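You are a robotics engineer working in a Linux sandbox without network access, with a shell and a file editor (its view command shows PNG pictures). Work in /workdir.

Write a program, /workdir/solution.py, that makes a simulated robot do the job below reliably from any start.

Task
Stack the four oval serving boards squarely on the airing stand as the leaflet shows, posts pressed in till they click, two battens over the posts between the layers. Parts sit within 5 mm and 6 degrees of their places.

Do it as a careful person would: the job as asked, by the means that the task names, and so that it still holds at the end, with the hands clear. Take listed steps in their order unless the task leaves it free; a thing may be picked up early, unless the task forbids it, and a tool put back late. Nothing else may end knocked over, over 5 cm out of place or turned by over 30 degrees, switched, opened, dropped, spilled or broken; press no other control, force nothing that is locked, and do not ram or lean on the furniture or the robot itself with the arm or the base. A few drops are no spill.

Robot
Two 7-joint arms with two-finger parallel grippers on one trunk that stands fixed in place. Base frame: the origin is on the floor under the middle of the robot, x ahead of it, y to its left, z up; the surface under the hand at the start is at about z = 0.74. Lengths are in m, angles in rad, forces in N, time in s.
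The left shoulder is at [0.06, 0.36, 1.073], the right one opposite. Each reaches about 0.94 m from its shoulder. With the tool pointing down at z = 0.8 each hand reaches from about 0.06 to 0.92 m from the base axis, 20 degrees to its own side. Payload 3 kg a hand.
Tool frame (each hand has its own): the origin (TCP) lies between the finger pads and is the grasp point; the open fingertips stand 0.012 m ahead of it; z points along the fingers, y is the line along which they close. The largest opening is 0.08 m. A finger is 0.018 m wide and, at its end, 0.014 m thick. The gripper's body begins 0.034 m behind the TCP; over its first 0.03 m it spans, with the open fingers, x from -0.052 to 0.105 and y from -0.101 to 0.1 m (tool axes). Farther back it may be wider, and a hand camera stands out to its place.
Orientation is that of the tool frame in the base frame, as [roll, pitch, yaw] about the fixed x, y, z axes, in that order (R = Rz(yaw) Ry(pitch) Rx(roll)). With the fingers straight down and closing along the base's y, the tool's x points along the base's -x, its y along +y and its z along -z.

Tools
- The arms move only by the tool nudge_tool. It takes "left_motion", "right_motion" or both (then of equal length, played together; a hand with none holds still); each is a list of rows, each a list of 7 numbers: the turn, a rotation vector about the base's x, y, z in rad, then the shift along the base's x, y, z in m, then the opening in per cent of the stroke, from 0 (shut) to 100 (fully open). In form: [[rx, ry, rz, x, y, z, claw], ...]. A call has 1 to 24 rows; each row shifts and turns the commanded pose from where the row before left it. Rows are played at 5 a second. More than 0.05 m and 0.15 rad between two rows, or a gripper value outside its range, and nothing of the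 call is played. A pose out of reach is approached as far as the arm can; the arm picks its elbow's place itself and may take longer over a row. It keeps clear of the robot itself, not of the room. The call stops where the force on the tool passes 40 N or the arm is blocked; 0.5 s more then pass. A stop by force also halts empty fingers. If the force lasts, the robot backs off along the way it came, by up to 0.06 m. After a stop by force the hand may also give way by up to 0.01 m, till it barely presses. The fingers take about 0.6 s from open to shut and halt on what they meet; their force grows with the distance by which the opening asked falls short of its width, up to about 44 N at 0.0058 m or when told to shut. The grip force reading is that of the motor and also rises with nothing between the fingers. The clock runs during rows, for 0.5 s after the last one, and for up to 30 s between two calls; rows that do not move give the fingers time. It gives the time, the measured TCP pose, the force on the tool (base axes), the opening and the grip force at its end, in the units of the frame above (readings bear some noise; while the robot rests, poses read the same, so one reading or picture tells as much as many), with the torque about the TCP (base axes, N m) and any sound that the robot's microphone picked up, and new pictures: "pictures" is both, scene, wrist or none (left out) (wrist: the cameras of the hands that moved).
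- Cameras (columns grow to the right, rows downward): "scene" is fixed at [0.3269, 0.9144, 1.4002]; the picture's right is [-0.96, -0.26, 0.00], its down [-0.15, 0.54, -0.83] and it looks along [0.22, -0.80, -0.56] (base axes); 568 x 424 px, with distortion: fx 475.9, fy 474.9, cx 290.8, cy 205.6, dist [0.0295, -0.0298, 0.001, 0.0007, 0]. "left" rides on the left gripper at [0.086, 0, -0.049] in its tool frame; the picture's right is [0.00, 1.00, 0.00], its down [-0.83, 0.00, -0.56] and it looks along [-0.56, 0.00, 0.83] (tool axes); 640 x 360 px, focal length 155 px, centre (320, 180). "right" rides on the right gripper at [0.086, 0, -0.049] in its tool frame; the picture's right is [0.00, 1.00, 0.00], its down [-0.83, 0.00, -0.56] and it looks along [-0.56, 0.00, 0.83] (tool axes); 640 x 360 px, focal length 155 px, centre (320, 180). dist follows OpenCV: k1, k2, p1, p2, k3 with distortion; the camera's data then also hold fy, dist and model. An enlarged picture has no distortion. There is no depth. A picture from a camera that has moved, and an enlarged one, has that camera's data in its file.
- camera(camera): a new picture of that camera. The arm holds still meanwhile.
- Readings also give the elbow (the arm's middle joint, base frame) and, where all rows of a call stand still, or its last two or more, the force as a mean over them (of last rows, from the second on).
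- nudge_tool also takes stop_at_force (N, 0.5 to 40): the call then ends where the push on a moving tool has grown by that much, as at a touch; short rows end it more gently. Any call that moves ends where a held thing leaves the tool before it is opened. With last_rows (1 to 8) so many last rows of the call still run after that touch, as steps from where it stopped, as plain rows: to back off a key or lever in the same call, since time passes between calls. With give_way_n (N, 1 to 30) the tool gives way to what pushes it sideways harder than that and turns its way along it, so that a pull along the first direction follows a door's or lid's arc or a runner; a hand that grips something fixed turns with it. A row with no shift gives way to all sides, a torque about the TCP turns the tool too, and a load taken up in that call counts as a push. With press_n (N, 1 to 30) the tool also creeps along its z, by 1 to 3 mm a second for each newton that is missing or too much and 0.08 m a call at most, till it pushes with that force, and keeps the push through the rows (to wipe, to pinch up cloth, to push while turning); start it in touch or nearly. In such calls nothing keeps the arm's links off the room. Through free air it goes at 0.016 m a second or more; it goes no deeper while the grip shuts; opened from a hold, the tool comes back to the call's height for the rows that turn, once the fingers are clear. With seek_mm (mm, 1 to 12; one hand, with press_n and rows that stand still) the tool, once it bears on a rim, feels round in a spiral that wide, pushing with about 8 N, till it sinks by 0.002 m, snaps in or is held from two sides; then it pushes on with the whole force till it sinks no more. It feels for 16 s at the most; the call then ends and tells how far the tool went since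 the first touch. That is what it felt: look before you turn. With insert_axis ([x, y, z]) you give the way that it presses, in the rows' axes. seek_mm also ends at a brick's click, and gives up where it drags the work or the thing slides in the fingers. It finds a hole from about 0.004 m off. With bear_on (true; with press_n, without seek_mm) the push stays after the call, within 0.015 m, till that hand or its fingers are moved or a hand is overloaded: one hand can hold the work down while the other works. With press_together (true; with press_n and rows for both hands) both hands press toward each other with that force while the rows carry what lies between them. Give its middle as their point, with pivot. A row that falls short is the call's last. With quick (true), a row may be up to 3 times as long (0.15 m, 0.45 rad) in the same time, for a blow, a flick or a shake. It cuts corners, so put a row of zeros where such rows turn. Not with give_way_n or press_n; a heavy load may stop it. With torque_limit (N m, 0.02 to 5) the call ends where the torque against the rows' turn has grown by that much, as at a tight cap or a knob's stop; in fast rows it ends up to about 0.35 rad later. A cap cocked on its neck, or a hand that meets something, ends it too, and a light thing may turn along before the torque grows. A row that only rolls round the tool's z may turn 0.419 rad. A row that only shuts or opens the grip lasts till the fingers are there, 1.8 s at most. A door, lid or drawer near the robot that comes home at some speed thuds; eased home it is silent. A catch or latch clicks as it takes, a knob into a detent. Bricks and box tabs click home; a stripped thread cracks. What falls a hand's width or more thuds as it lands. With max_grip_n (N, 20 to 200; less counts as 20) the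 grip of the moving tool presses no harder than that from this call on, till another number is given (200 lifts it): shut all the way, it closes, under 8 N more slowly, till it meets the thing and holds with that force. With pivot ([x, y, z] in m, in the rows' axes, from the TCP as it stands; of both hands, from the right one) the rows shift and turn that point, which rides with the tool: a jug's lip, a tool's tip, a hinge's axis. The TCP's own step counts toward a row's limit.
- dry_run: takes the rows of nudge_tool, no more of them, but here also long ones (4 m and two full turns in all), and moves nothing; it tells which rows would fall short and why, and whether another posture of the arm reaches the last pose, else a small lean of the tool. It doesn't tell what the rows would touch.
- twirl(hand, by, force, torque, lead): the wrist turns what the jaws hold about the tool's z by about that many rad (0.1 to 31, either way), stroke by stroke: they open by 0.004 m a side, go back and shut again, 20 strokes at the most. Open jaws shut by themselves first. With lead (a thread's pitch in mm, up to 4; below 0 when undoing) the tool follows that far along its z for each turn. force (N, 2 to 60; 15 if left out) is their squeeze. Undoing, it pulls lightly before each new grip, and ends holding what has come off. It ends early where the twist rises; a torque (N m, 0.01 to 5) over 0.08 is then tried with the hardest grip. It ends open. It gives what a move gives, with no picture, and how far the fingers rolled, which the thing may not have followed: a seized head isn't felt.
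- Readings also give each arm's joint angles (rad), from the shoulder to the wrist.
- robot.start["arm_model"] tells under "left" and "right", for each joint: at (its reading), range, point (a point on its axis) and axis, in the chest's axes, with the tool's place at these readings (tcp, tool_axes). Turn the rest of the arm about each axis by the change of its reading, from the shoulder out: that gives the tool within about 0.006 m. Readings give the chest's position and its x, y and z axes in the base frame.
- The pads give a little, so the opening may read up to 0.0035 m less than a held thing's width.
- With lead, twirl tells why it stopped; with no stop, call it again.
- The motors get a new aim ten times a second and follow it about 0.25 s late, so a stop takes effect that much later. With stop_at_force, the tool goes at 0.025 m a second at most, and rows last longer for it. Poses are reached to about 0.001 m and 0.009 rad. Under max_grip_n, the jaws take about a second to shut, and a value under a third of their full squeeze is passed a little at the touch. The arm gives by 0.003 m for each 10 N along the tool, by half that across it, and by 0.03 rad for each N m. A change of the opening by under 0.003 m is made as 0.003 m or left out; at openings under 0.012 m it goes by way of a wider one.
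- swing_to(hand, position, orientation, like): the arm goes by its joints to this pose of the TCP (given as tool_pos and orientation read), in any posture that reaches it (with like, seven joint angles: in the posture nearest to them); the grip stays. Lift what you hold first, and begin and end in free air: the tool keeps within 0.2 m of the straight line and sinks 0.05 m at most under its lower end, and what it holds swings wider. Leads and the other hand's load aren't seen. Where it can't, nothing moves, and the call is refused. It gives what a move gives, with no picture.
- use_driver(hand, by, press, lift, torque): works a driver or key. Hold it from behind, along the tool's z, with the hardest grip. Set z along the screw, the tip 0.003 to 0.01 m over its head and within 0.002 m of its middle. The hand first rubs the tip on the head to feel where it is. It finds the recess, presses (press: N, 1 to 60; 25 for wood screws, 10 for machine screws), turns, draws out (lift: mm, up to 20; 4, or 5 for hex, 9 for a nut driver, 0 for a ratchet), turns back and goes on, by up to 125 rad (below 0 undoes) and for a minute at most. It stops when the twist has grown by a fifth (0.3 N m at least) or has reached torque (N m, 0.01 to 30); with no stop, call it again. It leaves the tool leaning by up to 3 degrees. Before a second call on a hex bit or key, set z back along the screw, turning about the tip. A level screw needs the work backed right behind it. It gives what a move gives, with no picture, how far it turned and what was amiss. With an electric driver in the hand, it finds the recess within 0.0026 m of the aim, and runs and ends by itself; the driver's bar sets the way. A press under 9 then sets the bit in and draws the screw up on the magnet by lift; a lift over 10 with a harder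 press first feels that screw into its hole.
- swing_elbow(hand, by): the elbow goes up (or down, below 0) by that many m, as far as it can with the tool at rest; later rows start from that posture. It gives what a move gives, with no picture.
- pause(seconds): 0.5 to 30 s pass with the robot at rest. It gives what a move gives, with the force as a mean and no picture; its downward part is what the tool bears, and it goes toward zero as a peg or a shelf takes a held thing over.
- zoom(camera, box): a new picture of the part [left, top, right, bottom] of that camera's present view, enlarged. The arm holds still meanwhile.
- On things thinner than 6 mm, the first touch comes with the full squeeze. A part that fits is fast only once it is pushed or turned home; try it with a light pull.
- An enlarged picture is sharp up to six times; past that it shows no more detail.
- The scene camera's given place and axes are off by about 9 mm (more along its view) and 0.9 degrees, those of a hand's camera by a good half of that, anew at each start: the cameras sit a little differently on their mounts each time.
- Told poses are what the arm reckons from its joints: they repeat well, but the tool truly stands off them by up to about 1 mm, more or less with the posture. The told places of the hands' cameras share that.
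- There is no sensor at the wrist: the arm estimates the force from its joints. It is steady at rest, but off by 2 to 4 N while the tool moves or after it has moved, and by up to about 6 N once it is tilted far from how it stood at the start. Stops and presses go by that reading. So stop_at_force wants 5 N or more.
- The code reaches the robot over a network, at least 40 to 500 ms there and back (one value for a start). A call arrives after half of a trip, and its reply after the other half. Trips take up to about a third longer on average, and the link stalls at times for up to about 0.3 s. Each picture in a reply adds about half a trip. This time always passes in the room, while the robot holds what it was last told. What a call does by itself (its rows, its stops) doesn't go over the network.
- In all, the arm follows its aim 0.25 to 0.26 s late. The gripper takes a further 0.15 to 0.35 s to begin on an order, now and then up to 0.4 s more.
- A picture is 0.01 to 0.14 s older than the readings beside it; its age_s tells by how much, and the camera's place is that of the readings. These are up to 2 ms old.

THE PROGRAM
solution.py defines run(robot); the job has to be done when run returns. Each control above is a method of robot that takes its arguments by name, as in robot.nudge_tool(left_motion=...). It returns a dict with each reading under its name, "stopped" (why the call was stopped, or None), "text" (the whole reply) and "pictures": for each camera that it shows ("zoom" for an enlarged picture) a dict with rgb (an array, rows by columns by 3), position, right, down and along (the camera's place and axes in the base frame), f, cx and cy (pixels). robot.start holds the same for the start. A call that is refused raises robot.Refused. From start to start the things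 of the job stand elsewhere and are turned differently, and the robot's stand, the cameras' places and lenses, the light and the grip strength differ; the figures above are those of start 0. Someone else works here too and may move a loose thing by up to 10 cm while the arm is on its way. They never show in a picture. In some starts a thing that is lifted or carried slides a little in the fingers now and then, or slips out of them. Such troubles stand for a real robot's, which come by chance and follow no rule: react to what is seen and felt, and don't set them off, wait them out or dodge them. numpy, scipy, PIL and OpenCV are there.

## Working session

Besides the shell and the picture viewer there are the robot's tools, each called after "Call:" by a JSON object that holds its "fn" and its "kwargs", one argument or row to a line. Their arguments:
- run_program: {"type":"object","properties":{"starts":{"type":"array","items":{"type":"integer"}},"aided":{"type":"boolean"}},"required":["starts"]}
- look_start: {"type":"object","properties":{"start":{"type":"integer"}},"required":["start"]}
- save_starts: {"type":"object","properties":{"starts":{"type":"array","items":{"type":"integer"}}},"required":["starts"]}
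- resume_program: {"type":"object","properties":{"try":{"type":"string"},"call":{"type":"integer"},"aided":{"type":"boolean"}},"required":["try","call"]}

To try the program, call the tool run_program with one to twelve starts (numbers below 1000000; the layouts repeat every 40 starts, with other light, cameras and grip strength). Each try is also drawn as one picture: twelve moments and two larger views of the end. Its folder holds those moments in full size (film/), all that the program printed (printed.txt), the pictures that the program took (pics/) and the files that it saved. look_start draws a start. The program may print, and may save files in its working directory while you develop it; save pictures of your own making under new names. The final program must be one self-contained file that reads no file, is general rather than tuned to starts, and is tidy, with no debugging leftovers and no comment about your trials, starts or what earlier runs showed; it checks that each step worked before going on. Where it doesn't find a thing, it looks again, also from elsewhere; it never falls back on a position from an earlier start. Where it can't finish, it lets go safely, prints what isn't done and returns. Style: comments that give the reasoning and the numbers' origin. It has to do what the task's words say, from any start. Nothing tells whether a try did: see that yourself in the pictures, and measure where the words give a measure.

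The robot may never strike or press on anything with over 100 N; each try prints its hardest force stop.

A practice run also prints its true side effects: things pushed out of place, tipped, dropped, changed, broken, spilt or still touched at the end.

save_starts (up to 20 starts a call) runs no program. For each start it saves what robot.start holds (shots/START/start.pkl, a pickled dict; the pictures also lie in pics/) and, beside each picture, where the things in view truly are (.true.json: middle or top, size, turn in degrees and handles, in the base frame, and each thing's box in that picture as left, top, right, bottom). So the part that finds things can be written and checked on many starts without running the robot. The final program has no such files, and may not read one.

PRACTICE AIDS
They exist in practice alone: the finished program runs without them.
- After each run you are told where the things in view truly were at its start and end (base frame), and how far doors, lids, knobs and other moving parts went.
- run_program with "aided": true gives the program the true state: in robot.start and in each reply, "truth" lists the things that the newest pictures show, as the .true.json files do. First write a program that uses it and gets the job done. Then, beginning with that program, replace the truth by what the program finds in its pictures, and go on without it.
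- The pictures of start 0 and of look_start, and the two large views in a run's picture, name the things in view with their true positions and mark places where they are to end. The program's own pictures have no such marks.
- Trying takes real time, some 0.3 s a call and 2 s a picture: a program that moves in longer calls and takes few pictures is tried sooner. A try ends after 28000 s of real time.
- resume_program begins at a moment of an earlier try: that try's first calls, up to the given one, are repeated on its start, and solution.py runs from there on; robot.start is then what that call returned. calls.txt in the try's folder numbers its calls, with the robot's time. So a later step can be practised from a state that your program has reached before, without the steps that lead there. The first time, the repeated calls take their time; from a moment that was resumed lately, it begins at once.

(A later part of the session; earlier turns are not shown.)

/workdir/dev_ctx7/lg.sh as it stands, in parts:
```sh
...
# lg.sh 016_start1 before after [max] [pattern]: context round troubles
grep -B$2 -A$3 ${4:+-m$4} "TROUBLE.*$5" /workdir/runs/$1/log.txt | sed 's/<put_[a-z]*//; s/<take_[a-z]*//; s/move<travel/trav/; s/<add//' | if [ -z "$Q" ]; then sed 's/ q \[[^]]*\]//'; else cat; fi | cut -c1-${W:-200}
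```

Call:
{"fn": "run_program", "kwargs": {
  "starts": [40,41,42,43,44,45,46,47,48,49,50,51]
}}

```text
start 40: the program ran to its end; ended at 1034 s after 537 calls; force stops 0; side effects: none; picture: runs/030_start40/film.png
truly, at the start (base frame, m): airing stand middle [0.617, 0.043, 0.761], turned -89.0 degrees; oval serving board middle [0.496, 0.423, 0.832], turned -101.0 degrees; spacer batten middle [0.468, -0.18, 0.75], turned -179.0 degrees; spacer batten middle [0.538, -0.227, 0.75], turned -169.0 degrees; oval serving board middle [0.553, 0.411, 0.832], turned -101.0 degrees; spacer batten middle [0.613, -0.253, 0.75], turned -178.0 degrees; spacer batten middle [0.688, -0.23, 0.75], turned 180.0 degrees; oval serving board middle [0.61, 0.4, 0.832], turned -101.0 degrees; spacer batten middle [0.747, -0.203, 0.75], turned -180.0 degrees; spacer batten middle [0.796, -0.204, 0.75], turned 179.0 degrees; oval serving board middle [0.667, 0.388, 0.832], turned -101.0 degrees; corner post middle [0.77, 0.142, 0.826], turned 93.0 degrees; corner post middle [0.773, 0.092, 0.826], turned 93.0 degrees; corner post middle [0.775, 0.042, 0.826], turned 93.0 degrees; corner post middle [0.778, -0.008, 0.826], turned 93.0 degrees; glass tube middle [0.595, -0.455, 0.818], turned 90.0 degrees
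truly, at the end (base frame, m): airing stand middle [0.617, 0.043, 0.761], turned -88.0 degrees; oval serving board middle [0.616, 0.042, 0.791], turned 92.0 degrees; spacer batten middle [0.614, 0.128, 0.81], turned -88.0 degrees; spacer batten middle [0.62, -0.042, 0.81], turned -88.0 degrees; oval serving board middle [0.618, 0.043, 0.829], turned 92.0 degrees; spacer batten middle [0.614, 0.129, 0.848], turned 92.0 degrees; spacer batten middle [0.619, -0.042, 0.848], turned -88.0 degrees; oval serving board middle [0.617, 0.042, 0.867], turned 94.0 degrees; spacer batten middle [0.615, 0.127, 0.886], turned -88.0 degrees; spacer batten middle [0.621, -0.043, 0.886], turned 92.0 degrees; oval serving board middle [0.618, 0.041, 0.905], turned 92.0 degrees; corner post middle [0.528, 0.125, 0.847], turned 79.0 degrees; corner post middle [0.533, -0.045, 0.847], turned 65.0 degrees; corner post middle [0.701, 0.13, 0.847], turned 105.0 degrees; corner post middle [0.706, -0.04, 0.847], turned 92.0 degrees; glass tube middle [0.595, -0.455, 0.818], turned 90.0 degrees
batten 3: the right arm was stopped on its way
batten 3: the right arm was stopped on its way
batten 3: a batten is no longer where it was

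start 41: the program ran to its end; ended at 988 s after 473 calls; force stops 0; side effects: none; picture: runs/030_start41/film.png
truly, at the start (base frame, m): airing stand middle [0.618, 0.028, 0.761], turned -13.0 degrees; oval serving board middle [0.571, 0.354, 0.832], turned -72.0 degrees; spacer batten middle [0.482, -0.252, 0.75], turned -158.0 degrees; spacer batten middle [0.589, -0.244, 0.75], turned -166.0 degrees; oval serving board middle [0.626, 0.372, 0.832], turned -72.0 degrees; spacer batten middle [0.666, -0.24, 0.75], turned -175.0 degrees; spacer batten middle [0.741, -0.221, 0.75], turned 180.0 degrees; oval serving board middle [0.681, 0.389, 0.832], turned -72.0 degrees; spacer batten middle [0.788, -0.285, 0.75], turned -179.0 degrees; spacer batten middle [0.84, -0.287, 0.75], turned -177.0 degrees; oval serving board middle [0.737, 0.407, 0.832], turned -72.0 degrees; corner post middle [0.842, 0.229, 0.826], turned 91.0 degrees; corner post middle [0.843, 0.179, 0.826], turned 91.0 degrees; corner post middle [0.843, 0.129, 0.826], turned 91.0 degrees; corner post middle [0.844, 0.079, 0.826], turned 91.0 degrees; board holder middle [0.653, 0.38, 0.777], turned -72.0 degrees
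truly, at the end (base frame, m): airing stand middle [0.618, 0.028, 0.761], turned -13.0 degrees; oval serving board middle [0.618, 0.03, 0.791], turned 167.0 degrees; spacer batten middle [0.535, 0.047, 0.81], turned 167.0 degrees; spacer batten middle [0.701, 0.01, 0.81], turned 167.0 degrees; oval serving board middle [0.619, 0.028, 0.829], turned 166.0 degrees; spacer batten middle [0.535, 0.048, 0.848], turned 167.0 degrees; spacer batten middle [0.701, 0.009, 0.848], turned 167.0 degrees; oval serving board middle [0.619, 0.029, 0.867], turned 166.0 degrees; spacer batten middle [0.535, 0.048, 0.886], turned 167.0 degrees; spacer batten middle [0.701, 0.009, 0.886], turned 167.0 degrees; oval serving board middle [0.616, 0.028, 0.905], turned 166.0 degrees; corner post middle [0.516, -0.037, 0.847], turned 64.0 degrees; corner post middle [0.681, -0.075, 0.847], turned 70.0 degrees; corner post middle [0.555, 0.132, 0.847], turned 81.0 degrees; corner post middle [0.721, 0.093, 0.847], turned 83.0 degrees; pouring button middle [0.379, 0.685, 0.751], turned -90.0 degrees

start 42: the program ran to its end; ended at 987 s after 494 calls; force stops 0; side effects: none; picture: runs/030_start42/film.png
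truly, at the start (base frame, m): airing stand middle [0.589, 0.163, 0.761], turned -106.0 degrees; oval serving board middle [0.661, 0.466, 0.832], turned -70.0 degrees; spacer batten middle [0.453, -0.148, 0.75], turned 154.0 degrees; spacer batten middle [0.564, -0.126, 0.75], turned -177.0 degrees; oval serving board middle [0.716, 0.487, 0.832], turned -70.0 degrees; spacer batten middle [0.624, -0.11, 0.75], turned -178.0 degrees; spacer batten middle [0.68, -0.136, 0.75], turned -177.0 degrees; oval serving board middle [0.77, 0.507, 0.832], turned -70.0 degrees; spacer batten middle [0.731, -0.154, 0.75], turned 180.0 degrees; spacer batten middle [0.782, -0.163, 0.75], turned 179.0 degrees; oval serving board middle [0.825, 0.527, 0.832], turned -70.0 degrees; corner post middle [0.779, 0.229, 0.826], turned 91.0 degrees; corner post middle [0.78, 0.179, 0.826], turned 91.0 degrees; corner post middle [0.781, 0.129, 0.826], turned 91.0 degrees; corner post middle [0.781, 0.079, 0.826], turned 91.0 degrees; glass tube middle [0.595, -0.355, 0.818], turned 90.0 degrees
truly, at the end (base frame, m): airing stand middle [0.588, 0.163, 0.761], turned -106.0 degrees; oval serving board middle [0.588, 0.161, 0.791], turned 73.0 degrees; spacer batten middle [0.611, 0.244, 0.81], turned 74.0 degrees; spacer batten middle [0.565, 0.081, 0.81], turned -106.0 degrees; oval serving board middle [0.587, 0.163, 0.829], turned 74.0 degrees; spacer batten middle [0.612, 0.243, 0.848], turned 74.0 degrees; spacer batten middle [0.566, 0.081, 0.848], turned 74.0 degrees; oval serving board middle [0.589, 0.163, 0.867], turned 73.0 degrees; spacer batten middle [0.612, 0.245, 0.886], turned 74.0 degrees; spacer batten middle [0.564, 0.081, 0.886], turned -105.0 degrees; oval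 serving board middle [0.588, 0.162, 0.905], turned 73.0 degrees; corner post middle [0.528, 0.268, 0.847], turned 94.0 degrees; corner post middle [0.482, 0.104, 0.847], turned 73.0 degrees; corner post middle [0.694, 0.221, 0.847], turned 93.0 degrees; corner post middle [0.648, 0.058, 0.847], turned 78.0 degrees; tube rail middle [0.529, -0.62, 0.747], turned -89.0 degrees
batten 3: a batten is no longer where it was

start 43: the program ran to its end; ended at 851 s after 425 calls; force stops 0; side effects: none; picture: runs/030_start43/film.png
truly, at the start (base frame, m): airing stand middle [0.599, 0.087, 0.761], turned -85.0 degrees; oval serving board middle [0.682, 0.503, 0.832], turned -87.0 degrees; spacer batten middle [0.394, -0.149, 0.75], turned -157.0 degrees; spacer batten middle [0.561, -0.163, 0.75], turned -178.0 degrees; oval serving board middle [0.74, 0.506, 0.832], turned -87.0 degrees; spacer batten middle [0.619, -0.19, 0.75], turned 176.0 degrees; spacer batten middle [0.675, -0.219, 0.75], turned -180.0 degrees; oval serving board middle [0.798, 0.509, 0.832], turned -87.0 degrees; spacer batten middle [0.734, -0.236, 0.75], turned -4.0 degrees; spacer batten middle [0.79, -0.196, 0.75], turned 178.0 degrees; oval serving board middle [0.856, 0.511, 0.832], turned -87.0 degrees; corner post middle [0.778, 0.225, 0.826], turned 86.0 degrees; corner post middle [0.774, 0.175, 0.826], turned 86.0 degrees; corner post middle [0.771, 0.125, 0.826], turned 86.0 degrees; corner post middle [0.768, 0.075, 0.826], turned 86.0 degrees; glass tube middle [0.595, -0.405, 0.818], turned 90.0 degrees
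truly, at the end (base frame, m): airing stand middle [0.598, 0.088, 0.761], turned -85.0 degrees; oval serving board middle [0.599, 0.087, 0.791], turned 96.0 degrees; spacer batten middle [0.591, 0.172, 0.81], turned -85.0 degrees; spacer batten middle [0.608, 0.003, 0.81], turned -84.0 degrees; oval serving board middle [0.598, 0.087, 0.829], turned 96.0 degrees; spacer batten middle [0.608, 0.004, 0.848], turned 95.0 degrees; spacer batten middle [0.591, 0.173, 0.848], turned 96.0 degrees; oval serving board middle [0.598, 0.089, 0.867], turned 95.0 degrees; spacer batten middle [0.592, 0.173, 0.886], turned 95.0 degrees; spacer batten middle [0.606, 0.003, 0.886], turned -85.0 degrees; oval serving board middle [0.598, 0.089, 0.905], turned 95.0 degrees; corner post middle [0.504, 0.164, 0.847], turned 81.0 degrees; corner post middle [0.521, -0.005, 0.847], turned 66.0 degrees; corner post middle [0.677, 0.18, 0.847], turned 89.0 degrees; corner post middle [0.693, 0.011, 0.847], turned 76.0 degrees; glass tube middle [0.595, -0.405, 0.818], turned 90.0 degrees

start 44: the program ran to its end; ended at 903 s after 485 calls; force stops 0; side effects: none; picture: runs/030_start44/film.png
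truly, at the start (base frame, m): airing stand middle [0.546, 0.121, 0.761], turned -111.0 degrees; oval serving board middle [0.626, 0.443, 0.832], turned -66.0 degrees; spacer batten middle [0.49, -0.166, 0.75], turned 178.0 degrees; spacer batten middle [0.576, -0.164, 0.75], turned 178.0 degrees; oval serving board middle [0.679, 0.467, 0.832], turned -66.0 degrees; spacer batten middle [0.635, -0.158, 0.75], turned -177.0 degrees; spacer batten middle [0.694, -0.157, 0.75], turned 179.0 degrees; oval serving board middle [0.732, 0.491, 0.832], turned -66.0 degrees; spacer batten middle [0.742, -0.168, 0.75], turned 177.0 degrees; spacer batten middle [0.793, -0.119, 0.75], turned -179.0 degrees; oval serving board middle [0.784, 0.515, 0.832], turned -66.0 degrees; corner post middle [0.785, 0.193, 0.826], turned 89.0 degrees; corner post middle [0.784, 0.143, 0.826], turned 89.0 degrees; corner post middle [0.783, 0.093, 0.826], turned 89.0 degrees; corner post middle [0.783, 0.043, 0.826], turned 89.0 degrees; glass tube middle [0.595, -0.405, 0.818], turned 90.0 degrees
truly, at the end (base frame, m): airing stand middle [0.545, 0.123, 0.761], turned -110.0 degrees; oval serving board middle [0.544, 0.123, 0.791], turned 68.0 degrees; spacer batten middle [0.575, 0.202, 0.81], turned -110.0 degrees; spacer batten middle [0.516, 0.043, 0.81], turned 70.0 degrees; oval serving board middle [0.544, 0.124, 0.829], turned 69.0 degrees; spacer batten middle [0.576, 0.203, 0.848], turned 70.0 degrees; spacer batten middle [0.515, 0.044, 0.848], turned -111.0 degrees; oval serving board middle [0.544, 0.124, 0.867], turned 69.0 degrees; spacer batten middle [0.574, 0.203, 0.886], turned 70.0 degrees; spacer batten middle [0.514, 0.043, 0.886], turned -111.0 degrees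; oval serving board middle [0.544, 0.124, 0.905], turned 68.0 degrees; corner post middle [0.493, 0.232, 0.847], turned 88.0 degrees; corner post middle [0.434, 0.073, 0.847], turned 68.0 degrees; corner post middle [0.655, 0.172, 0.847], turned 88.0 degrees; corner post middle [0.596, 0.013, 0.847], turned 86.0 degrees; glass tube middle [0.595, -0.405, 0.818], turned 90.0 degrees
batten 3: the right arm was stopped on its way
batten 6: the right arm was stopped on its way

start 45: the program ran to its end; ended at 884 s after 450 calls; force stops 0; side effects: none; picture: runs/030_start45/film.png
truly, at the start (base frame, m): airing stand middle [0.582, 0.152, 0.761], turned -80.0 degrees; oval serving board middle [0.664, 0.46, 0.832], turned -93.0 degrees; spacer batten middle [0.429, -0.175, 0.75], turned -170.0 degrees; spacer batten middle [0.545, -0.215, 0.75], turned -179.0 degrees; oval serving board middle [0.722, 0.457, 0.832], turned -93.0 degrees; spacer batten middle [0.607, -0.153, 0.75], turned 175.0 degrees; spacer batten middle [0.681, -0.106, 0.75], turned 177.0 degrees; oval serving board middle [0.78, 0.455, 0.832], turned -93.0 degrees; spacer batten middle [0.751, -0.166, 0.75], turned -178.0 degrees; spacer batten middle [0.796, -0.17, 0.75], turned -180.0 degrees; oval serving board middle [0.838, 0.452, 0.832], turned -93.0 degrees; corner post middle [0.788, 0.172, 0.826], turned 87.0 degrees; corner post middle [0.786, 0.122, 0.826], turned 87.0 degrees; corner post middle [0.783, 0.072, 0.826], turned 87.0 degrees; corner post middle [0.781, 0.023, 0.826], turned 87.0 degrees; glass tube middle [0.595, -0.405, 0.818], turned 90.0 degrees
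truly, at the end (base frame, m): airing stand middle [0.581, 0.153, 0.761], turned -80.0 degrees; oval serving board middle [0.58, 0.153, 0.791], turned 100.0 degrees; spacer batten middle [0.567, 0.237, 0.81], turned -80.0 degrees; spacer batten middle [0.597, 0.07, 0.81], turned 100.0 degrees; oval serving board middle [0.58, 0.153, 0.829], turned 101.0 degrees; spacer batten middle [0.567, 0.236, 0.848], turned -80.0 degrees; spacer batten middle [0.597, 0.071, 0.848], turned 100.0 degrees; oval serving board middle [0.58, 0.154, 0.867], turned 101.0 degrees; spacer batten middle [0.566, 0.237, 0.886], turned 100.0 degrees; spacer batten middle [0.596, 0.07, 0.886], turned -80.0 degrees; oval serving board middle [0.58, 0.153, 0.905], turned 101.0 degrees; corner post middle [0.481, 0.222, 0.847], turned 87.0 degrees; corner post middle [0.511, 0.055, 0.847], turned 71.0 degrees; corner post middle [0.652, 0.252, 0.847], turned 95.0 degrees; corner post middle [0.681, 0.084, 0.847], turned 93.0 degrees; glass tube middle [0.595, -0.405, 0.818], turned 90.0 degrees

start 46: the program ran to its end; ended at 892 s after 444 calls; force stops 0; side effects: none; picture: runs/030_start46/film.png
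truly, at the start (base frame, m): airing stand middle [0.611, 0.168, 0.761], turned -85.0 degrees; oval serving board middle [0.5, 0.507, 0.832], turned -103.0 degrees; spacer batten middle [0.441, -0.122, 0.75], turned 165.0 degrees; spacer batten middle [0.524, -0.119, 0.75], turned 7.0 degrees; oval serving board middle [0.556, 0.493, 0.832], turned -103.0 degrees; spacer batten middle [0.615, -0.135, 0.75], turned -167.0 degrees; spacer batten middle [0.681, -0.158, 0.75], turned 180.0 degrees; oval serving board middle [0.613, 0.48, 0.832], turned -103.0 degrees; spacer batten middle [0.746, -0.2, 0.75], turned -177.0 degrees; spacer batten middle [0.802, -0.159, 0.75], turned 179.0 degrees; oval serving board middle [0.669, 0.466, 0.832], turned -103.0 degrees; corner post middle [0.786, 0.244, 0.826], turned 90.0 degrees; corner post middle [0.786, 0.194, 0.826], turned 90.0 degrees; corner post middle [0.786, 0.144, 0.826], turned 90.0 degrees; corner post middle [0.785, 0.094, 0.826], turned 90.0 degrees; glass tube middle [0.595, -0.405, 0.818], turned 90.0 degrees
truly, at the end (base frame, m): airing stand middle [0.61, 0.167, 0.761], turned -85.0 degrees; oval serving board middle [0.606, 0.172, 0.791], turned 98.0 degrees; spacer batten middle [0.441, -0.122, 0.75], turned 165.0 degrees; spacer batten middle [0.524, -0.119, 0.75], turned 7.0 degrees; oval serving board middle [0.557, 0.493, 0.832], turned -103.0 degrees; spacer batten middle [0.615, -0.135, 0.75], turned -167.0 degrees; spacer batten middle [0.681, -0.158, 0.75], turned 180.0 degrees; oval serving board middle [0.614, 0.479, 0.832], turned -103.0 degrees; spacer batten middle [0.746, -0.2, 0.75], turned -177.0 degrees; spacer batten middle [0.802, -0.159, 0.75], turned 179.0 degrees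; oval serving board middle [0.671, 0.48, 0.832], turned -104.0 degrees; corner post middle [0.517, 0.245, 0.847], turned 90.0 degrees; corner post middle [0.531, 0.075, 0.847], turned 74.0 degrees; corner post middle [0.689, 0.259, 0.847], turned 95.0 degrees; corner post middle [0.703, 0.089, 0.847], turned 82.0 degrees; glass tube middle [0.595, -0.405, 0.818], turned 90.0 degrees
squaring board 1: a board cannot be set square
squaring board 1: a board cannot be set square
squaring board 1: a board cannot be set square
squaring board 1: a board cannot be set square
squaring board 1: a board cannot be set square
squaring board 1: a board cannot be set square
squaring board 1: a board cannot be set square
squaring board 1: a board cannot be set square
Not done: squaring board 1, batten 1, seating batten 1, batten 2, seating batten 2, board 2, squaring board 2, batten 3, seating batten 3, batten 4, seating batten 4, board 3, squaring board 3, batten 5, seating batten 5, batten 6, seating batten 6, board 4, squaring board 4

start 47: the program ran to its end; ended at 853 s after 451 calls; force stops 0; side effects: none; picture: runs/030_start47/film.png
truly, at the start (base frame, m): airing stand middle [0.62, 0.054, 0.761], turned -95.0 degrees; oval serving board middle [0.49, 0.452, 0.832], turned -96.0 degrees; spacer batten middle [0.415, -0.201, 0.75], turned -160.0 degrees; spacer batten middle [0.522, -0.255, 0.75], turned -168.0 degrees; oval serving board middle [0.548, 0.446, 0.832], turned -96.0 degrees; spacer batten middle [0.615, -0.252, 0.75], turned 179.0 degrees; spacer batten middle [0.672, -0.207, 0.75], turned 180.0 degrees; oval serving board middle [0.606, 0.44, 0.832], turned -96.0 degrees; spacer batten middle [0.727, -0.279, 0.75],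 turned 7.0 degrees; spacer batten middle [0.798, -0.232, 0.75], turned 175.0 degrees; oval serving board middle [0.663, 0.434, 0.832], turned -96.0 degrees; corner post middle [0.79, 0.136, 0.826], turned 88.0 degrees; corner post middle [0.788, 0.086, 0.826], turned 88.0 degrees; corner post middle [0.787, 0.036, 0.826], turned 88.0 degrees; corner post middle [0.786, -0.014, 0.826], turned 88.0 degrees; glass tube middle [0.595, -0.455, 0.818], turned 90.0 degrees
truly, at the end (base frame, m): airing stand middle [0.62, 0.054, 0.761], turned -95.0 degrees; oval serving board middle [0.619, 0.053, 0.791], turned 84.0 degrees; spacer batten middle [0.627, 0.139, 0.81], turned -95.0 degrees; spacer batten middle [0.614, -0.031, 0.81], turned -95.0 degrees; oval serving board middle [0.62, 0.053, 0.829], turned 84.0 degrees; spacer batten middle [0.628, 0.138, 0.848], turned 85.0 degrees; spacer batten middle [0.614, -0.031, 0.848], turned 85.0 degrees; oval serving board middle [0.621, 0.053, 0.867], turned 85.0 degrees; spacer batten middle [0.628, 0.138, 0.886], turned 85.0 degrees; spacer batten middle [0.612, -0.031, 0.886], turned -95.0 degrees; oval serving board middle [0.619, 0.054, 0.905], turned 85.0 degrees; corner post middle [0.542, 0.146, 0.847], turned 81.0 degrees; corner post middle [0.527, -0.023, 0.847], turned 65.0 degrees; corner post middle [0.714, 0.131, 0.847], turned 99.0 degrees; corner post middle [0.699, -0.038, 0.847], turned 86.0 degrees; glass tube middle [0.595, -0.455, 0.818], turned 90.0 degrees

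start 48: the program ran to its end; ended at 983 s after 507 calls; force stops 0; side effects: none; picture: runs/030_start48/film.png
truly, at the start (base frame, m): airing stand middle [0.661, 0.169, 0.761], turned -82.0 degrees; oval serving board middle [0.695, 0.511, 0.832], turned -104.0 degrees; spacer batten middle [0.537, -0.098, 0.75], turned 165.0 degrees; spacer batten middle [0.605, -0.121, 0.75], turned -180.0 degrees; oval serving board middle [0.751, 0.497, 0.832], turned -104.0 degrees; spacer batten middle [0.653, -0.131, 0.75], turned -180.0 degrees; spacer batten middle [0.728, -0.076, 0.75], turned 175.0 degrees; oval serving board middle [0.808, 0.483, 0.832], turned -104.0 degrees; spacer batten middle [0.798, -0.115, 0.75], turned -180.0 degrees; spacer batten middle [0.846, -0.11, 0.75], turned 179.0 degrees; oval serving board middle [0.864, 0.47, 0.832], turned -104.0 degrees; corner post middle [0.829, 0.26, 0.826], turned 90.0 degrees; corner post middle [0.829, 0.21, 0.826], turned 90.0 degrees; corner post middle [0.829, 0.16, 0.826], turned 90.0 degrees; corner post middle [0.829, 0.11, 0.826], turned 90.0 degrees; glass tube middle [0.645, -0.355, 0.818], turned 90.0 degrees
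truly, at the end (base frame, m): airing stand middle [0.661, 0.169, 0.761], turned -82.0 degrees; oval serving board middle [0.661, 0.171, 0.791], turned 98.0 degrees; spacer batten middle [0.648, 0.253, 0.81], turned 98.0 degrees; spacer batten middle [0.673, 0.086, 0.81], turned 98.0 degrees; oval serving board middle [0.66, 0.169, 0.829], turned 97.0 degrees; spacer batten middle [0.649, 0.253, 0.848], turned 99.0 degrees; spacer batten middle [0.674, 0.086, 0.848], turned 99.0 degrees; oval serving board middle [0.662, 0.168, 0.867], turned 98.0 degrees; spacer batten middle [0.649, 0.253, 0.886], turned 98.0 degrees; spacer batten middle [0.672, 0.085, 0.886], turned -82.0 degrees; oval serving board middle [0.66, 0.169, 0.905], turned 97.0 degrees; corner post middle [0.563, 0.241, 0.847], turned 78.0 degrees; corner post middle [0.588, 0.072, 0.847], turned 77.0 degrees; corner post middle [0.734, 0.266, 0.847], turned 97.0 degrees; corner post middle [0.759, 0.098, 0.847], turned 85.0 degrees; tube rail middle [0.579, -0.62, 0.747], turned -89.0 degrees
board 4: a board has slid in the fingers

start 49: the program ran to its end; ended at 863 s after 458 calls; force stops 0; side effects: none; picture: runs/030_start49/film.png
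truly, at the start (base frame, m): airing stand middle [0.607, 0.133, 0.761], turned -93.0 degrees; oval serving board middle [0.465, 0.459, 0.832], turned -86.0 degrees; spacer batten middle [0.457, -0.098, 0.75], turned 175.0 degrees; spacer batten middle [0.531, -0.167, 0.75], turned 170.0 degrees; oval serving board middle [0.523, 0.463, 0.832], turned -86.0 degrees; spacer batten middle [0.625, -0.201, 0.75], turned 179.0 degrees; spacer batten middle [0.692, -0.105, 0.75], turned -178.0 degrees; oval serving board middle [0.581, 0.467, 0.832], turned -86.0 degrees; spacer batten middle [0.747, -0.179, 0.75], turned -180.0 degrees; spacer batten middle [0.793, -0.115, 0.75], turned 2.0 degrees; oval serving board middle [0.638, 0.47, 0.832], turned -86.0 degrees; corner post middle [0.766, 0.231, 0.826], turned 95.0 degrees; corner post middle [0.771, 0.181, 0.826], turned 95.0 degrees; corner post middle [0.775, 0.132, 0.826], turned 95.0 degrees; corner post middle [0.779, 0.082, 0.826], turned 95.0 degrees; post holder middle [0.773, 0.156, 0.751], turned -85.0 degrees
truly, at the end (base frame, m): airing stand middle [0.607, 0.132, 0.761], turned -93.0 degrees; oval serving board middle [0.606, 0.132, 0.791], turned 88.0 degrees; spacer batten middle [0.612, 0.218, 0.81], turned -93.0 degrees; spacer batten middle [0.604, 0.047, 0.81], turned 88.0 degrees; oval serving board middle [0.608, 0.133, 0.829], turned 88.0 degrees; spacer batten middle [0.612, 0.217, 0.848], turned -93.0 degrees; spacer batten middle [0.603, 0.047, 0.848], turned 87.0 degrees; oval serving board middle [0.607, 0.132, 0.867], turned 88.0 degrees; spacer batten middle [0.611, 0.218, 0.886], turned -93.0 degrees; spacer batten middle [0.603, 0.048, 0.886], turned -93.0 degrees; oval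 serving board middle [0.608, 0.131, 0.905], turned 88.0 degrees; corner post middle [0.525, 0.222, 0.847], turned 91.0 degrees; corner post middle [0.516, 0.052, 0.847], turned 74.0 degrees; corner post middle [0.698, 0.213, 0.847], turned 93.0 degrees; corner post middle [0.689, 0.043, 0.847], turned 80.0 degrees; board holder middle [0.552, 0.465, 0.777], turned -86.0 degrees

start 50: the program ran to its end; ended at 894 s after 491 calls; force stops 0; side effects: none; picture: runs/030_start50/film.png
truly, at the start (base frame, m): airing stand middle [0.58, 0.065, 0.761], turned -115.0 degrees; oval serving board middle [0.689, 0.431, 0.832], turned -110.0 degrees; spacer batten middle [0.436, -0.222, 0.75], turned -154.0 degrees; spacer batten middle [0.57, -0.213, 0.75], turned 177.0 degrees; oval serving board middle [0.743, 0.411, 0.832], turned -110.0 degrees; spacer batten middle [0.63, -0.206, 0.75], turned -175.0 degrees; spacer batten middle [0.695, -0.259, 0.75], turned -179.0 degrees; oval serving board middle [0.798, 0.39, 0.832], turned -110.0 degrees; spacer batten middle [0.748, -0.253, 0.75], turned -179.0 degrees; spacer batten middle [0.796, -0.22, 0.75], turned -180.0 degrees; oval serving board middle [0.852, 0.37, 0.832], turned -110.0 degrees; corner post middle [0.781, 0.161, 0.826], turned 87.0 degrees; corner post middle [0.779, 0.111, 0.826], turned 87.0 degrees; corner post middle [0.777, 0.061, 0.826], turned 87.0 degrees; corner post middle [0.775, 0.011, 0.826], turned 87.0 degrees; glass tube middle [0.595, -0.455, 0.818], turned 90.0 degrees
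truly, at the end (base frame, m): airing stand middle [0.58, 0.066, 0.761], turned -114.0 degrees; oval serving board middle [0.58, 0.065, 0.791], turned 65.0 degrees; spacer batten middle [0.616, 0.143, 0.81], turned -115.0 degrees; spacer batten middle [0.546, -0.012, 0.81], turned 66.0 degrees; oval serving board middle [0.578, 0.065, 0.829], turned 65.0 degrees; spacer batten middle [0.615, 0.142, 0.848], turned 66.0 degrees; spacer batten middle [0.545, -0.012, 0.848], turned 66.0 degrees; oval serving board middle [0.579, 0.065, 0.867], turned 65.0 degrees; spacer batten middle [0.615, 0.143, 0.886], turned 65.0 degrees; spacer batten middle [0.545, -0.012, 0.886], turned -115.0 degrees; oval serving board middle [0.579, 0.065, 0.905], turned 65.0 degrees; corner post middle [0.536, 0.179, 0.847], turned 84.0 degrees; corner post middle [0.466, 0.024, 0.847], turned 65.0 degrees; corner post middle [0.694, 0.107, 0.847], turned 95.0 degrees; corner post middle [0.623, -0.047, 0.847], turned 81.0 degrees; glass tube middle [0.595, -0.455, 0.818], turned 90.0 degrees

start 51: the program ran to its end; ended at 988 s after 508 calls; force stops 0; side effects: none; picture: runs/030_start51/film.png
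truly, at the start (base frame, m): airing stand middle [0.641, 0.127, 0.761], turned -94.0 degrees; oval serving board middle [0.56, 0.47, 0.832], turned -104.0 degrees; spacer batten middle [0.527, -0.113, 0.75], turned 176.0 degrees; spacer batten middle [0.601, -0.182, 0.75], turned -180.0 degrees; oval serving board middle [0.616, 0.456, 0.832], turned -104.0 degrees; spacer batten middle [0.676, -0.153, 0.75], turned -172.0 degrees; spacer batten middle [0.732, -0.17, 0.75], turned 180.0 degrees; oval serving board middle [0.672, 0.442, 0.832], turned -104.0 degrees; spacer batten middle [0.788, -0.141, 0.75], turned -176.0 degrees; spacer batten middle [0.839, -0.164, 0.75], turned 180.0 degrees; oval serving board middle [0.729, 0.428, 0.832], turned -104.0 degrees; corner post middle [0.837, 0.203, 0.826], turned 87.0 degrees; corner post middle [0.834, 0.153, 0.826], turned 87.0 degrees; corner post middle [0.832, 0.103, 0.826], turned 87.0 degrees; corner post middle [0.83, 0.053, 0.826], turned 87.0 degrees; glass tube middle [0.645, -0.405, 0.818], turned 90.0 degrees
truly, at the end (base frame, m): airing stand middle [0.64, 0.128, 0.761], turned -94.0 degrees; oval serving board middle [0.639, 0.126, 0.791], turned 87.0 degrees; spacer batten middle [0.646, 0.212, 0.81], turned -94.0 degrees; spacer batten middle [0.635, 0.043, 0.81], turned 86.0 degrees; oval serving board middle [0.641, 0.127, 0.829], turned 86.0 degrees; spacer batten middle [0.645, 0.213, 0.848], turned 86.0 degrees; spacer batten middle [0.634, 0.044, 0.848], turned -94.0 degrees; oval serving board middle [0.638, 0.127, 0.867], turned 85.0 degrees; spacer batten middle [0.646, 0.213, 0.886], turned -94.0 degrees; spacer batten middle [0.633, 0.044, 0.886], turned -94.0 degrees; oval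 serving board middle [0.641, 0.13, 0.905], turned 86.0 degrees; corner post middle [0.559, 0.218, 0.847], turned 89.0 degrees; corner post middle [0.548, 0.048, 0.847], turned 73.0 degrees; corner post middle [0.732, 0.207, 0.847], turned 92.0 degrees; corner post middle [0.721, 0.037, 0.847], turned 78.0 degrees; brass knob middle [0.564, -0.435, 0.752], turned 90.0 degrees
```

```bash
cd /workdir; awk '/STEP board 1/{f=1} f{print} /TROUBLE/{if(f) exit}' runs/030_start46/log.txt | sed 's/<put_[a-z]*//; s/<take_[a-z]*//; s/move<travel/trav/; s/<add//; s/ q \[[^]]*\]//' | cut -c1-190 | tail -60
```

```text
355.1 l 2 trav<go_over p [0.6525, 0.2167, 1.0161] F [0.2, 1.3, -1.2] op 0.0796 
   LOOK 46 left see_top_board<square_board zoom 1.4
   FIT 59 [46] fit<refit<see_top_board share 0.91 d [-0.2  0.4  0. ] [0. 0. 0.] at [0.611  0.1681 0.74  ] -85.2
   FIT 60 [46] fit<refit<see_top_board share 0.68 d [ 0. -0.  0.] [ 0.  0. -0.] at [0.611  0.1681 0.74  ] -85.2
   FIT 61 [46] see_top_board<square_board share 0.95 d [-5.6 -3.1 -0.2] [-0.  -0.   3.9] at [0.6074 0.1735 0.7908] -81.3
360.9 l 24 trav<push p [0.7354, 0.0351, 0.9914] F [-1.8, 1.0, -1.6] op 0.0796 
362.4 l 5 trav<push p [0.7389, 0.0269, 0.835] F [-1.9, -0.6, -1.7] op 0.0796 
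365.4 l 12 feel<push<square_board 7 p [0.7386, 0.027, 0.7996] F [-1.7, -1.2, -0.5] op 0.0796 
366.7 l 4 feel<push<square_board 12 p [0.7313, 0.0295, 0.7993] F [-1.6, -0.5, -1.6] op 0.0796 
367.6 l 1 move<push<square_board p [0.7379, 0.027, 0.7999] F [-2.1, -0.7, -3.3] op 0.0796 
369.2 l 5 move<rise<push p [0.7385, 0.0267, 0.9899] F [0.3, 0.1, -1.6] op 0.0796 
374.5 l 24 trav<go_over p [0.6563, 0.2087, 1.0155] F [-0.8, -0.1, -2.0] op 0.0796 
375.5 l 2 trav<go_over p [0.6521, 0.2166, 1.0166] F [-0.8, -0.5, -6.0] op 0.0796 
   LOOK 47 left see_top_board<square_board zoom 1.4
   FIT 62 [47] fit<refit<see_top_board share 0.90 d [ 0.2 -0.3  0. ] [0. 0. 0.] at [0.6107 0.1679 0.74  ] -85.2
   FIT 63 [47] fit<refit<see_top_board share 0.65 d [ 0. -0.  0.] [ 0.  0. -0.] at [0.6107 0.1679 0.74  ] -85.2
   FIT 64 [47] see_top_board<square_board share 0.98 d [-5.6 -3.1 -0.5] [-0.  -0.   3.9] at [0.6071 0.1732 0.7905] -81.3
381.3 l 24 trav<push p [0.7351, 0.0347, 0.9912] F [-1.5, 0.4, -2.0] op 0.0796 
383.0 l 5 trav<push p [0.7385, 0.0269, 0.8339] F [0.3, 0.3, -2.5] op 0.0796 
386.0 l 12 feel<push<square_board 7 p [0.7383, 0.0274, 0.7996] F [1.8, -2.0, 0.4] op 0.0796 
387.5 l 4 feel<push<square_board 12 p [0.7312, 0.0287, 0.7993] F [2.7, 0.1, -0.5] op 0.0796 
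388.2 l 1 move<push<square_board p [0.7385, 0.0268, 0.7997] F [0.1, 0.7, -1.4] op 0.0796 
389.8 l 5 move<rise<push p [0.7387, 0.0268, 0.9902] F [-0.4, -1.1, -3.3] op 0.0796 
395.3 l 24 trav<go_over p [0.6551, 0.2087, 1.0158] F [-1.1, -0.6, -1.8] op 0.0796 
396.2 l 2 trav<go_over p [0.6519, 0.2171, 1.0171] F [-0.4, 1.1, -3.4] op 0.0796 
   LOOK 48 left see_top_board<square_board zoom 1.4
   FIT 65 [48] fit<refit<see_top_board share 0.92 d [0.1 0.2 0. ] [ 0.  0. -0.] at [0.6109 0.1678 0.74  ] -85.2
   FIT 66 [48] fit<refit<see_top_board share 0.69 d [0. 0. 0.] [ 0.  0. -0.] at [0.6109 0.1678 0.74  ] -85.2
   FIT 67 [48] see_top_board<square_board share 0.95 d [-5.7 -3.1 -0.4] [-0.  -0.   3.9] at [0.6073 0.1732 0.7906] -81.3
402.0 l 24 trav<push p [0.7349, 0.035, 0.9915] F [-1.2, 0.7, -1.7] op 0.0796 
403.5 l 5 trav<push p [0.7387, 0.0269, 0.8347] F [1.0, 0.9, -1.5] op 0.0796 
406.5 l 12 feel<push<square_board 7 p [0.7386, 0.0272, 0.7997] F [-0.5, -0.1, -0.8] op 0.0796 
407.8 l 4 feel<push<square_board 12 p [0.7306, 0.0284, 0.7995] F [0.7, 0.2, -2.9] op 0.0796 
409.3 l 1 move<push<square_board p [0.7383, 0.0264, 0.7997] F [-0.9, -0.3, -3.7] op 0.0796 
410.9 l 5 move<rise<push p [0.738, 0.0259, 0.9909] F [-0.4, -0.4, -2.3] op 0.0796 
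416.2 l 24 trav<go_over p [0.6559, 0.2078, 1.0169] F [0.2, -0.5, -4.1] op 0.0796 
417.1 l 2 trav<go_over p [0.6514, 0.2165, 1.0175] F [0.2, 0.4, -2.3] op 0.0796 
   LOOK 49 left see_top_board<square_board zoom 1.4
   FIT 68 [49] fit<refit<see_top_board share 0.90 d [0.1 0.1 0. ] [ 0.  0. -0.] at [0.611  0.1677 0.74  ] -85.2
   FIT 69 [49] fit<refit<see_top_board share 0.69 d [ 0. -0.  0.] [ 0.  0. -0.] at [0.6109 0.1676 0.74  ] -85.3
   FIT 70 [49] see_top_board<square_board share 0.98 d [-5.6 -3.1 -0.3] [-0.  -0.   3.9] at [0.6074 0.173  0.7907] -81.3
422.9 l 24 trav<push p [0.7349, 0.0344, 0.9921] F [-2.0, 2.1, -3.0] op 0.0796 
424.6 l 5 trav<push p [0.7388, 0.0263, 0.8351] F [0.9, 0.5, -2.7] op 0.0796 
427.7 l 12 feel<push<square_board 7 p [0.7383, 0.0266, 0.8004] F [1.1, 0.8, -0.6] op 0.0796 
429.1 l 4 feel<push<square_board 12 p [0.731, 0.0287, 0.8009] F [1.1, 0.1, -0.2] op 0.0796 
429.8 l 1 move<push<square_board p [0.738, 0.0263, 0.7999] F [0.7, -0.4, 0.7] op 0.0796 
432.1 l 5 move<rise<push p [0.7382, 0.0264, 0.9911] F [0.7, 0.5, -1.0] op 0.0796 
438.2 l 24 trav<go_over p [0.6556, 0.2075, 1.0164] F [1.6, 1.6, -0.6] op 0.0796 
439.1 l 2 trav<go_over p [0.6512, 0.2157, 1.0177] F [1.3, 0.1, -0.2] op 0.0796 
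   LOOK 50 left see_top_board<square_board zoom 1.4
   FIT 71 [50] fit<refit<see_top_board share 0.90 d [-0.2  0.   0. ] [0. 0. 0.] at [0.611  0.1678 0.74  ] -85.2
   FIT 72 [50] fit<refit<see_top_board share 0.66 d [0. 0. 0.] [ 0.  0. -0.] at [0.611  0.1678 0.74  ] -85.3
   FIT 73 [50] see_top_board<square_board share 0.95 d [-5.7 -3.1 -0.5] [-0. -0.  4.] at [0.6074 0.1733 0.7905] -81.3
444.9 l 24 trav<push p [0.7345, 0.0337, 0.9919] F [-0.3, 1.6, -1.7] op 0.0796 
446.4 l 5 trav<push p [0.7377, 0.0256, 0.8354] F [-1.4, -0.4, -1.5] op 0.0796 
449.4 l 12 feel<push<square_board 7 p [0.7382, 0.0263, 0.8007] F [-1.7, 0.6, 0.1] op 0.0796 
450.9 l 4 feel<push<square_board 12 p [0.73, 0.0283, 0.8005] F [-0.7, 0.4, 0.5] op 0.0795 
451.6 l 1 move<push<square_board p [0.7378, 0.026, 0.7998] F [-2.3, -0.7, 0.0] op 0.0796 
453.1 l 5 move<rise<push p [0.7381, 0.0265, 0.9916] F [-0.8, -0.2, -2.4] op 0.0796 
TROUBLE a board cannot be set square square_board
```

View /workdir/runs/030_start46/film.png

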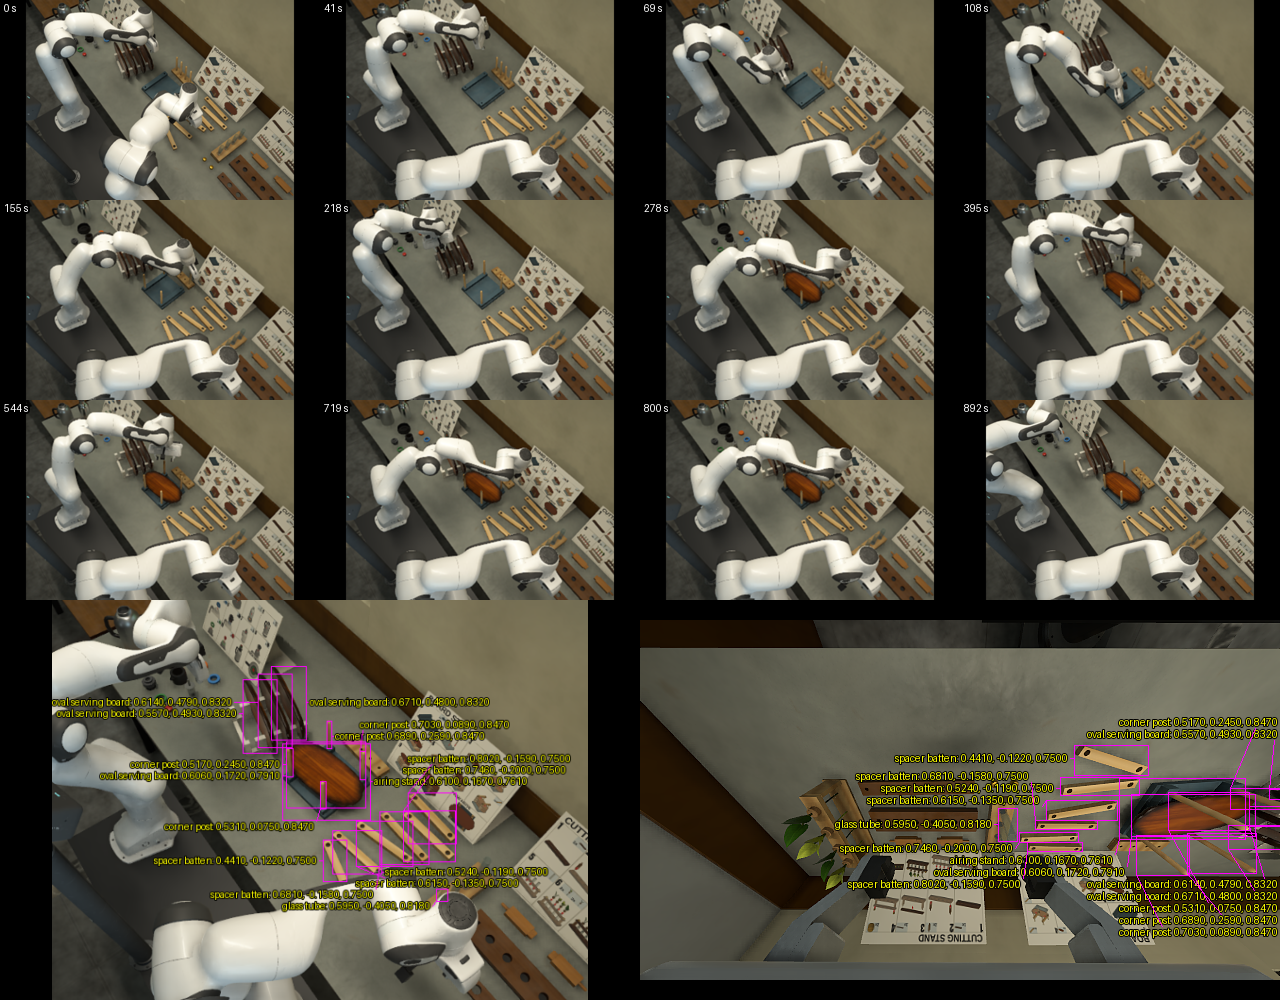

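```bash
cd /workdir && awk '/STEP board 1/{f=1} f{print} /STEP squaring/{if(f) exit}' runs/030_start46/log.txt | sed 's/<put_[a-z]*//; s/<take_[a-z]*//; s/move<travel/trav/; s/<add//; s/ q \[[^]]*\]//' | cut -c1-190 | tail -32; for d in runs/030_start*; do echo -n "$(basename $d): "; awk '/STEP squaring/{f=1} f&&/see_top_board<square_board share/{if($4 ~ /^see_top/){s=$0; sub(/.* d /,"",s); sub(/ at .*/,"",s); gsub(/[][]/," ",s); split(s,a," "); printf "(%s %s %s°) ", a[1],a[2],a[6]; f=0}}' $d/log.txt; grep -c "feel<push<square_board 12" $d/log.txt; done
```

```text
   FIT 43 [39] fit_board_on_edge share 0.99 d [0.5 0.  1.2] [-0.   0.6  0. ] at [0.5007 0.5068 0.832 ] -103.4
   FIT 44 [39] fit_board_on_edge share 0.71 d [3.8 0.  0. ] [-0.1 -0.   0. ] at [0.5011 0.5089 0.832 ] -103.4
218.5 l 3 move p [0.4955, 0.482, 0.9663] F [-1.0, 1.6, -2.2] op 0.0365 
221.8 l 14 feel<feel_down<close_on 7 p [0.4954, 0.4822, 0.9258] F [-1.9, -0.5, -2.4] op 0.0365 
224.8 l 12 feel<feel_down<close_on 7 p [0.4954, 0.4825, 0.8911] F [-2.9, -0.5, -0.5] op 0.0365 
226.1 l 2 grip<close_on p [0.4952, 0.4826, 0.8913] F [-4.3, -0.1, -0.1] op 0.0181 
227.7 l 5 move p [0.4951, 0.4825, 0.9659] F [-1.6, 0.4, -8.8] op 0.018 
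   LOOK 40 left see_board zoom 1.0
   FIT 45 [40] see_held<see_board share 0.92 d [ 0.6 -5.3 -0.5] [-0.   0.   5.4] at [0.4954 0.4818 0.9606] -103.4
229.3 l 4 move<rise p [0.4949, 0.4828, 1.089] F [-2.3, 1.7, -6.4] op 0.0179 
231.0 l 6 move p [0.5509, 0.3605, 1.1691] F [-1.1, 2.2, -7.4] op 0.0179 
234.6 l SWING <genexpr> p [0.5566, 0.1925, 1.1693] miss 0.9 op 0.018 
235.3 l 1 move p [0.5564, 0.1918, 1.1694] F [-0.8, 0.0, -6.7] op 0.018 
   LOOK 41 left see_board zoom 1.0
   FIT 46 [41] see_held<see_board share 0.64 d [-0.4 -0.7  0.5] [-0.  -0.   1.5] at [0.5573 0.1914 1.1696] 93.4
237.8 l 8 move p [0.5551, 0.1919, 1.0199] F [-2.9, 0.6, -3.8] op 0.018 
243.1 l 24 feel 7 p [0.5553, 0.192, 0.9239] F [-2.9, -0.3, -5.3] op 0.018 
245.8 l 23 feel 7 p [0.5549, 0.1903, 0.8911] F [-1.0, -3.8, -6.2] op 0.018 ['stopped in row 11 (left hand): touch']
247.7 l 15 feel 7 p [0.5552, 0.191, 0.8738] F [-1.7, -2.7, -3.0] op 0.0206 ['stopped in row 7 (left hand): touch']
249.7 l 11 feel 7 p [0.5556, 0.1895, 0.8566] F [-2.3, -5.4, -2.5] op 0.021 ['stopped in row 7 (left hand): touch']
251.6 l 7 feel 7 p [0.5559, 0.1933, 0.8384] F [-2.1, 0.3, -4.5] op 0.018 ['stopped in row 7 (left hand): touch']
252.8 l 2 feel 7 p [0.5553, 0.1927, 0.8358] F [-2.0, 0.5, -5.8] op 0.0179 ['stopped in row 2 (left hand): touch']
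254.1 l 2 feel 7 p [0.5554, 0.1935, 0.8351] F [-3.2, 0.4, -3.4] op 0.0179 ['stopped in row 2 (left hand): touch']
257.2 l 6 put_board p [0.556, 0.1935, 0.8344] F [-2.6, 0.0, -4.4] op 0.08 
260.0 l 11 feel 10 p [0.5177, 0.181, 0.8348] F [0.0, -2.2, -0.6] op 0.0796 
261.3 l 4 move p [0.488, 0.1729, 0.8498] F [1.3, -1.7, -1.2] op 0.0796 
262.1 l 1 move p [0.4873, 0.1744, 0.8499] F [0.5, -1.4, -1.8] op 0.0796 
263.8 l 5 move p [0.4873, 0.1746, 1.0203] F [-1.4, -0.8, -2.3] op 0.0796 
264.9 l 3 move<rise p [0.487, 0.1742, 1.1207] F [-2.8, 1.4, -1.1] op 0.0796 
265.6 l 1 park p [0.4869, 0.1741, 1.1204] F [-3.0, 1.0, -1.0] op 0.0796 
268.4 l SWING park p [0.3804, 0.5403, 1.1199] miss 0.5 op 0.0796 
STEP squaring board 1
030_start40: (4.5 -4.6 0.1°) (7.5 0.8 0.1°) (5.7 -0.2 1.6°) (2.5 -2.7 0.2°) 6
030_start41: (-3.9 -4.2 -0.8°) (-3.9 -2.6 -0.9°) (-3. -3.9 -1.1°) (-4.6 -5.1 -1.7°) 8
030_start42: (1.5 -0.4 -1.1°) (1.9 2. -0.1°) (2. -0.1 -0.8°) (0.5 2.4 -1.3°) 4
030_start43: (0.4 -2.8 0.3°) (0.2 -0.8 0.4°) (-1.3 -1.2 -0.3°) (-1. -2.1 0.3°) 2
030_start44: (-0.6 -3.4 -1.6°) (-1.3 -1.5 -0.8°) (-0. -4.5 -0.5°) (-0.5 -0.4 -1.°) 2
030_start45: (-0.4 -5.8 -0.3°) (2.3 -3.8 0.9°) (2.9 -2.3 1.1°) (1.8 -1.8 1.°) 6
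030_start46: (-5.2 -2.8 4.1°) 28
030_start47: (4.8 -1.6 -0.9°) (2.7 -1.7 -1.°) (3.9 -2.5 -0.6°) (-0.9 -1.3 0.1°) 6
030_start48: (4.3 -3.6 -0.8°) (0.5 -1.1 -1.6°) (1.5 -1.8 -0.8°) (2. -2.1 -0.7°) 6
030_start49: (2.8 -1.5 0.7°) (3.3 -3.2 1.2°) (5. -3. 1.1°) (0.5 -2.6 1.2°) 6
030_start50: (4.9 -2.4 0.1°) (1.2 -2.9 -0.8°) (2.2 -2.8 -0.6°) (1.9 -2.2 -0.8°) 7
030_start51: (4.6 -4.3 0.4°) (4. -2.1 0.2°) (2.6 -1.9 -0.8°) (1.6 -1.6 0.°) 7
```

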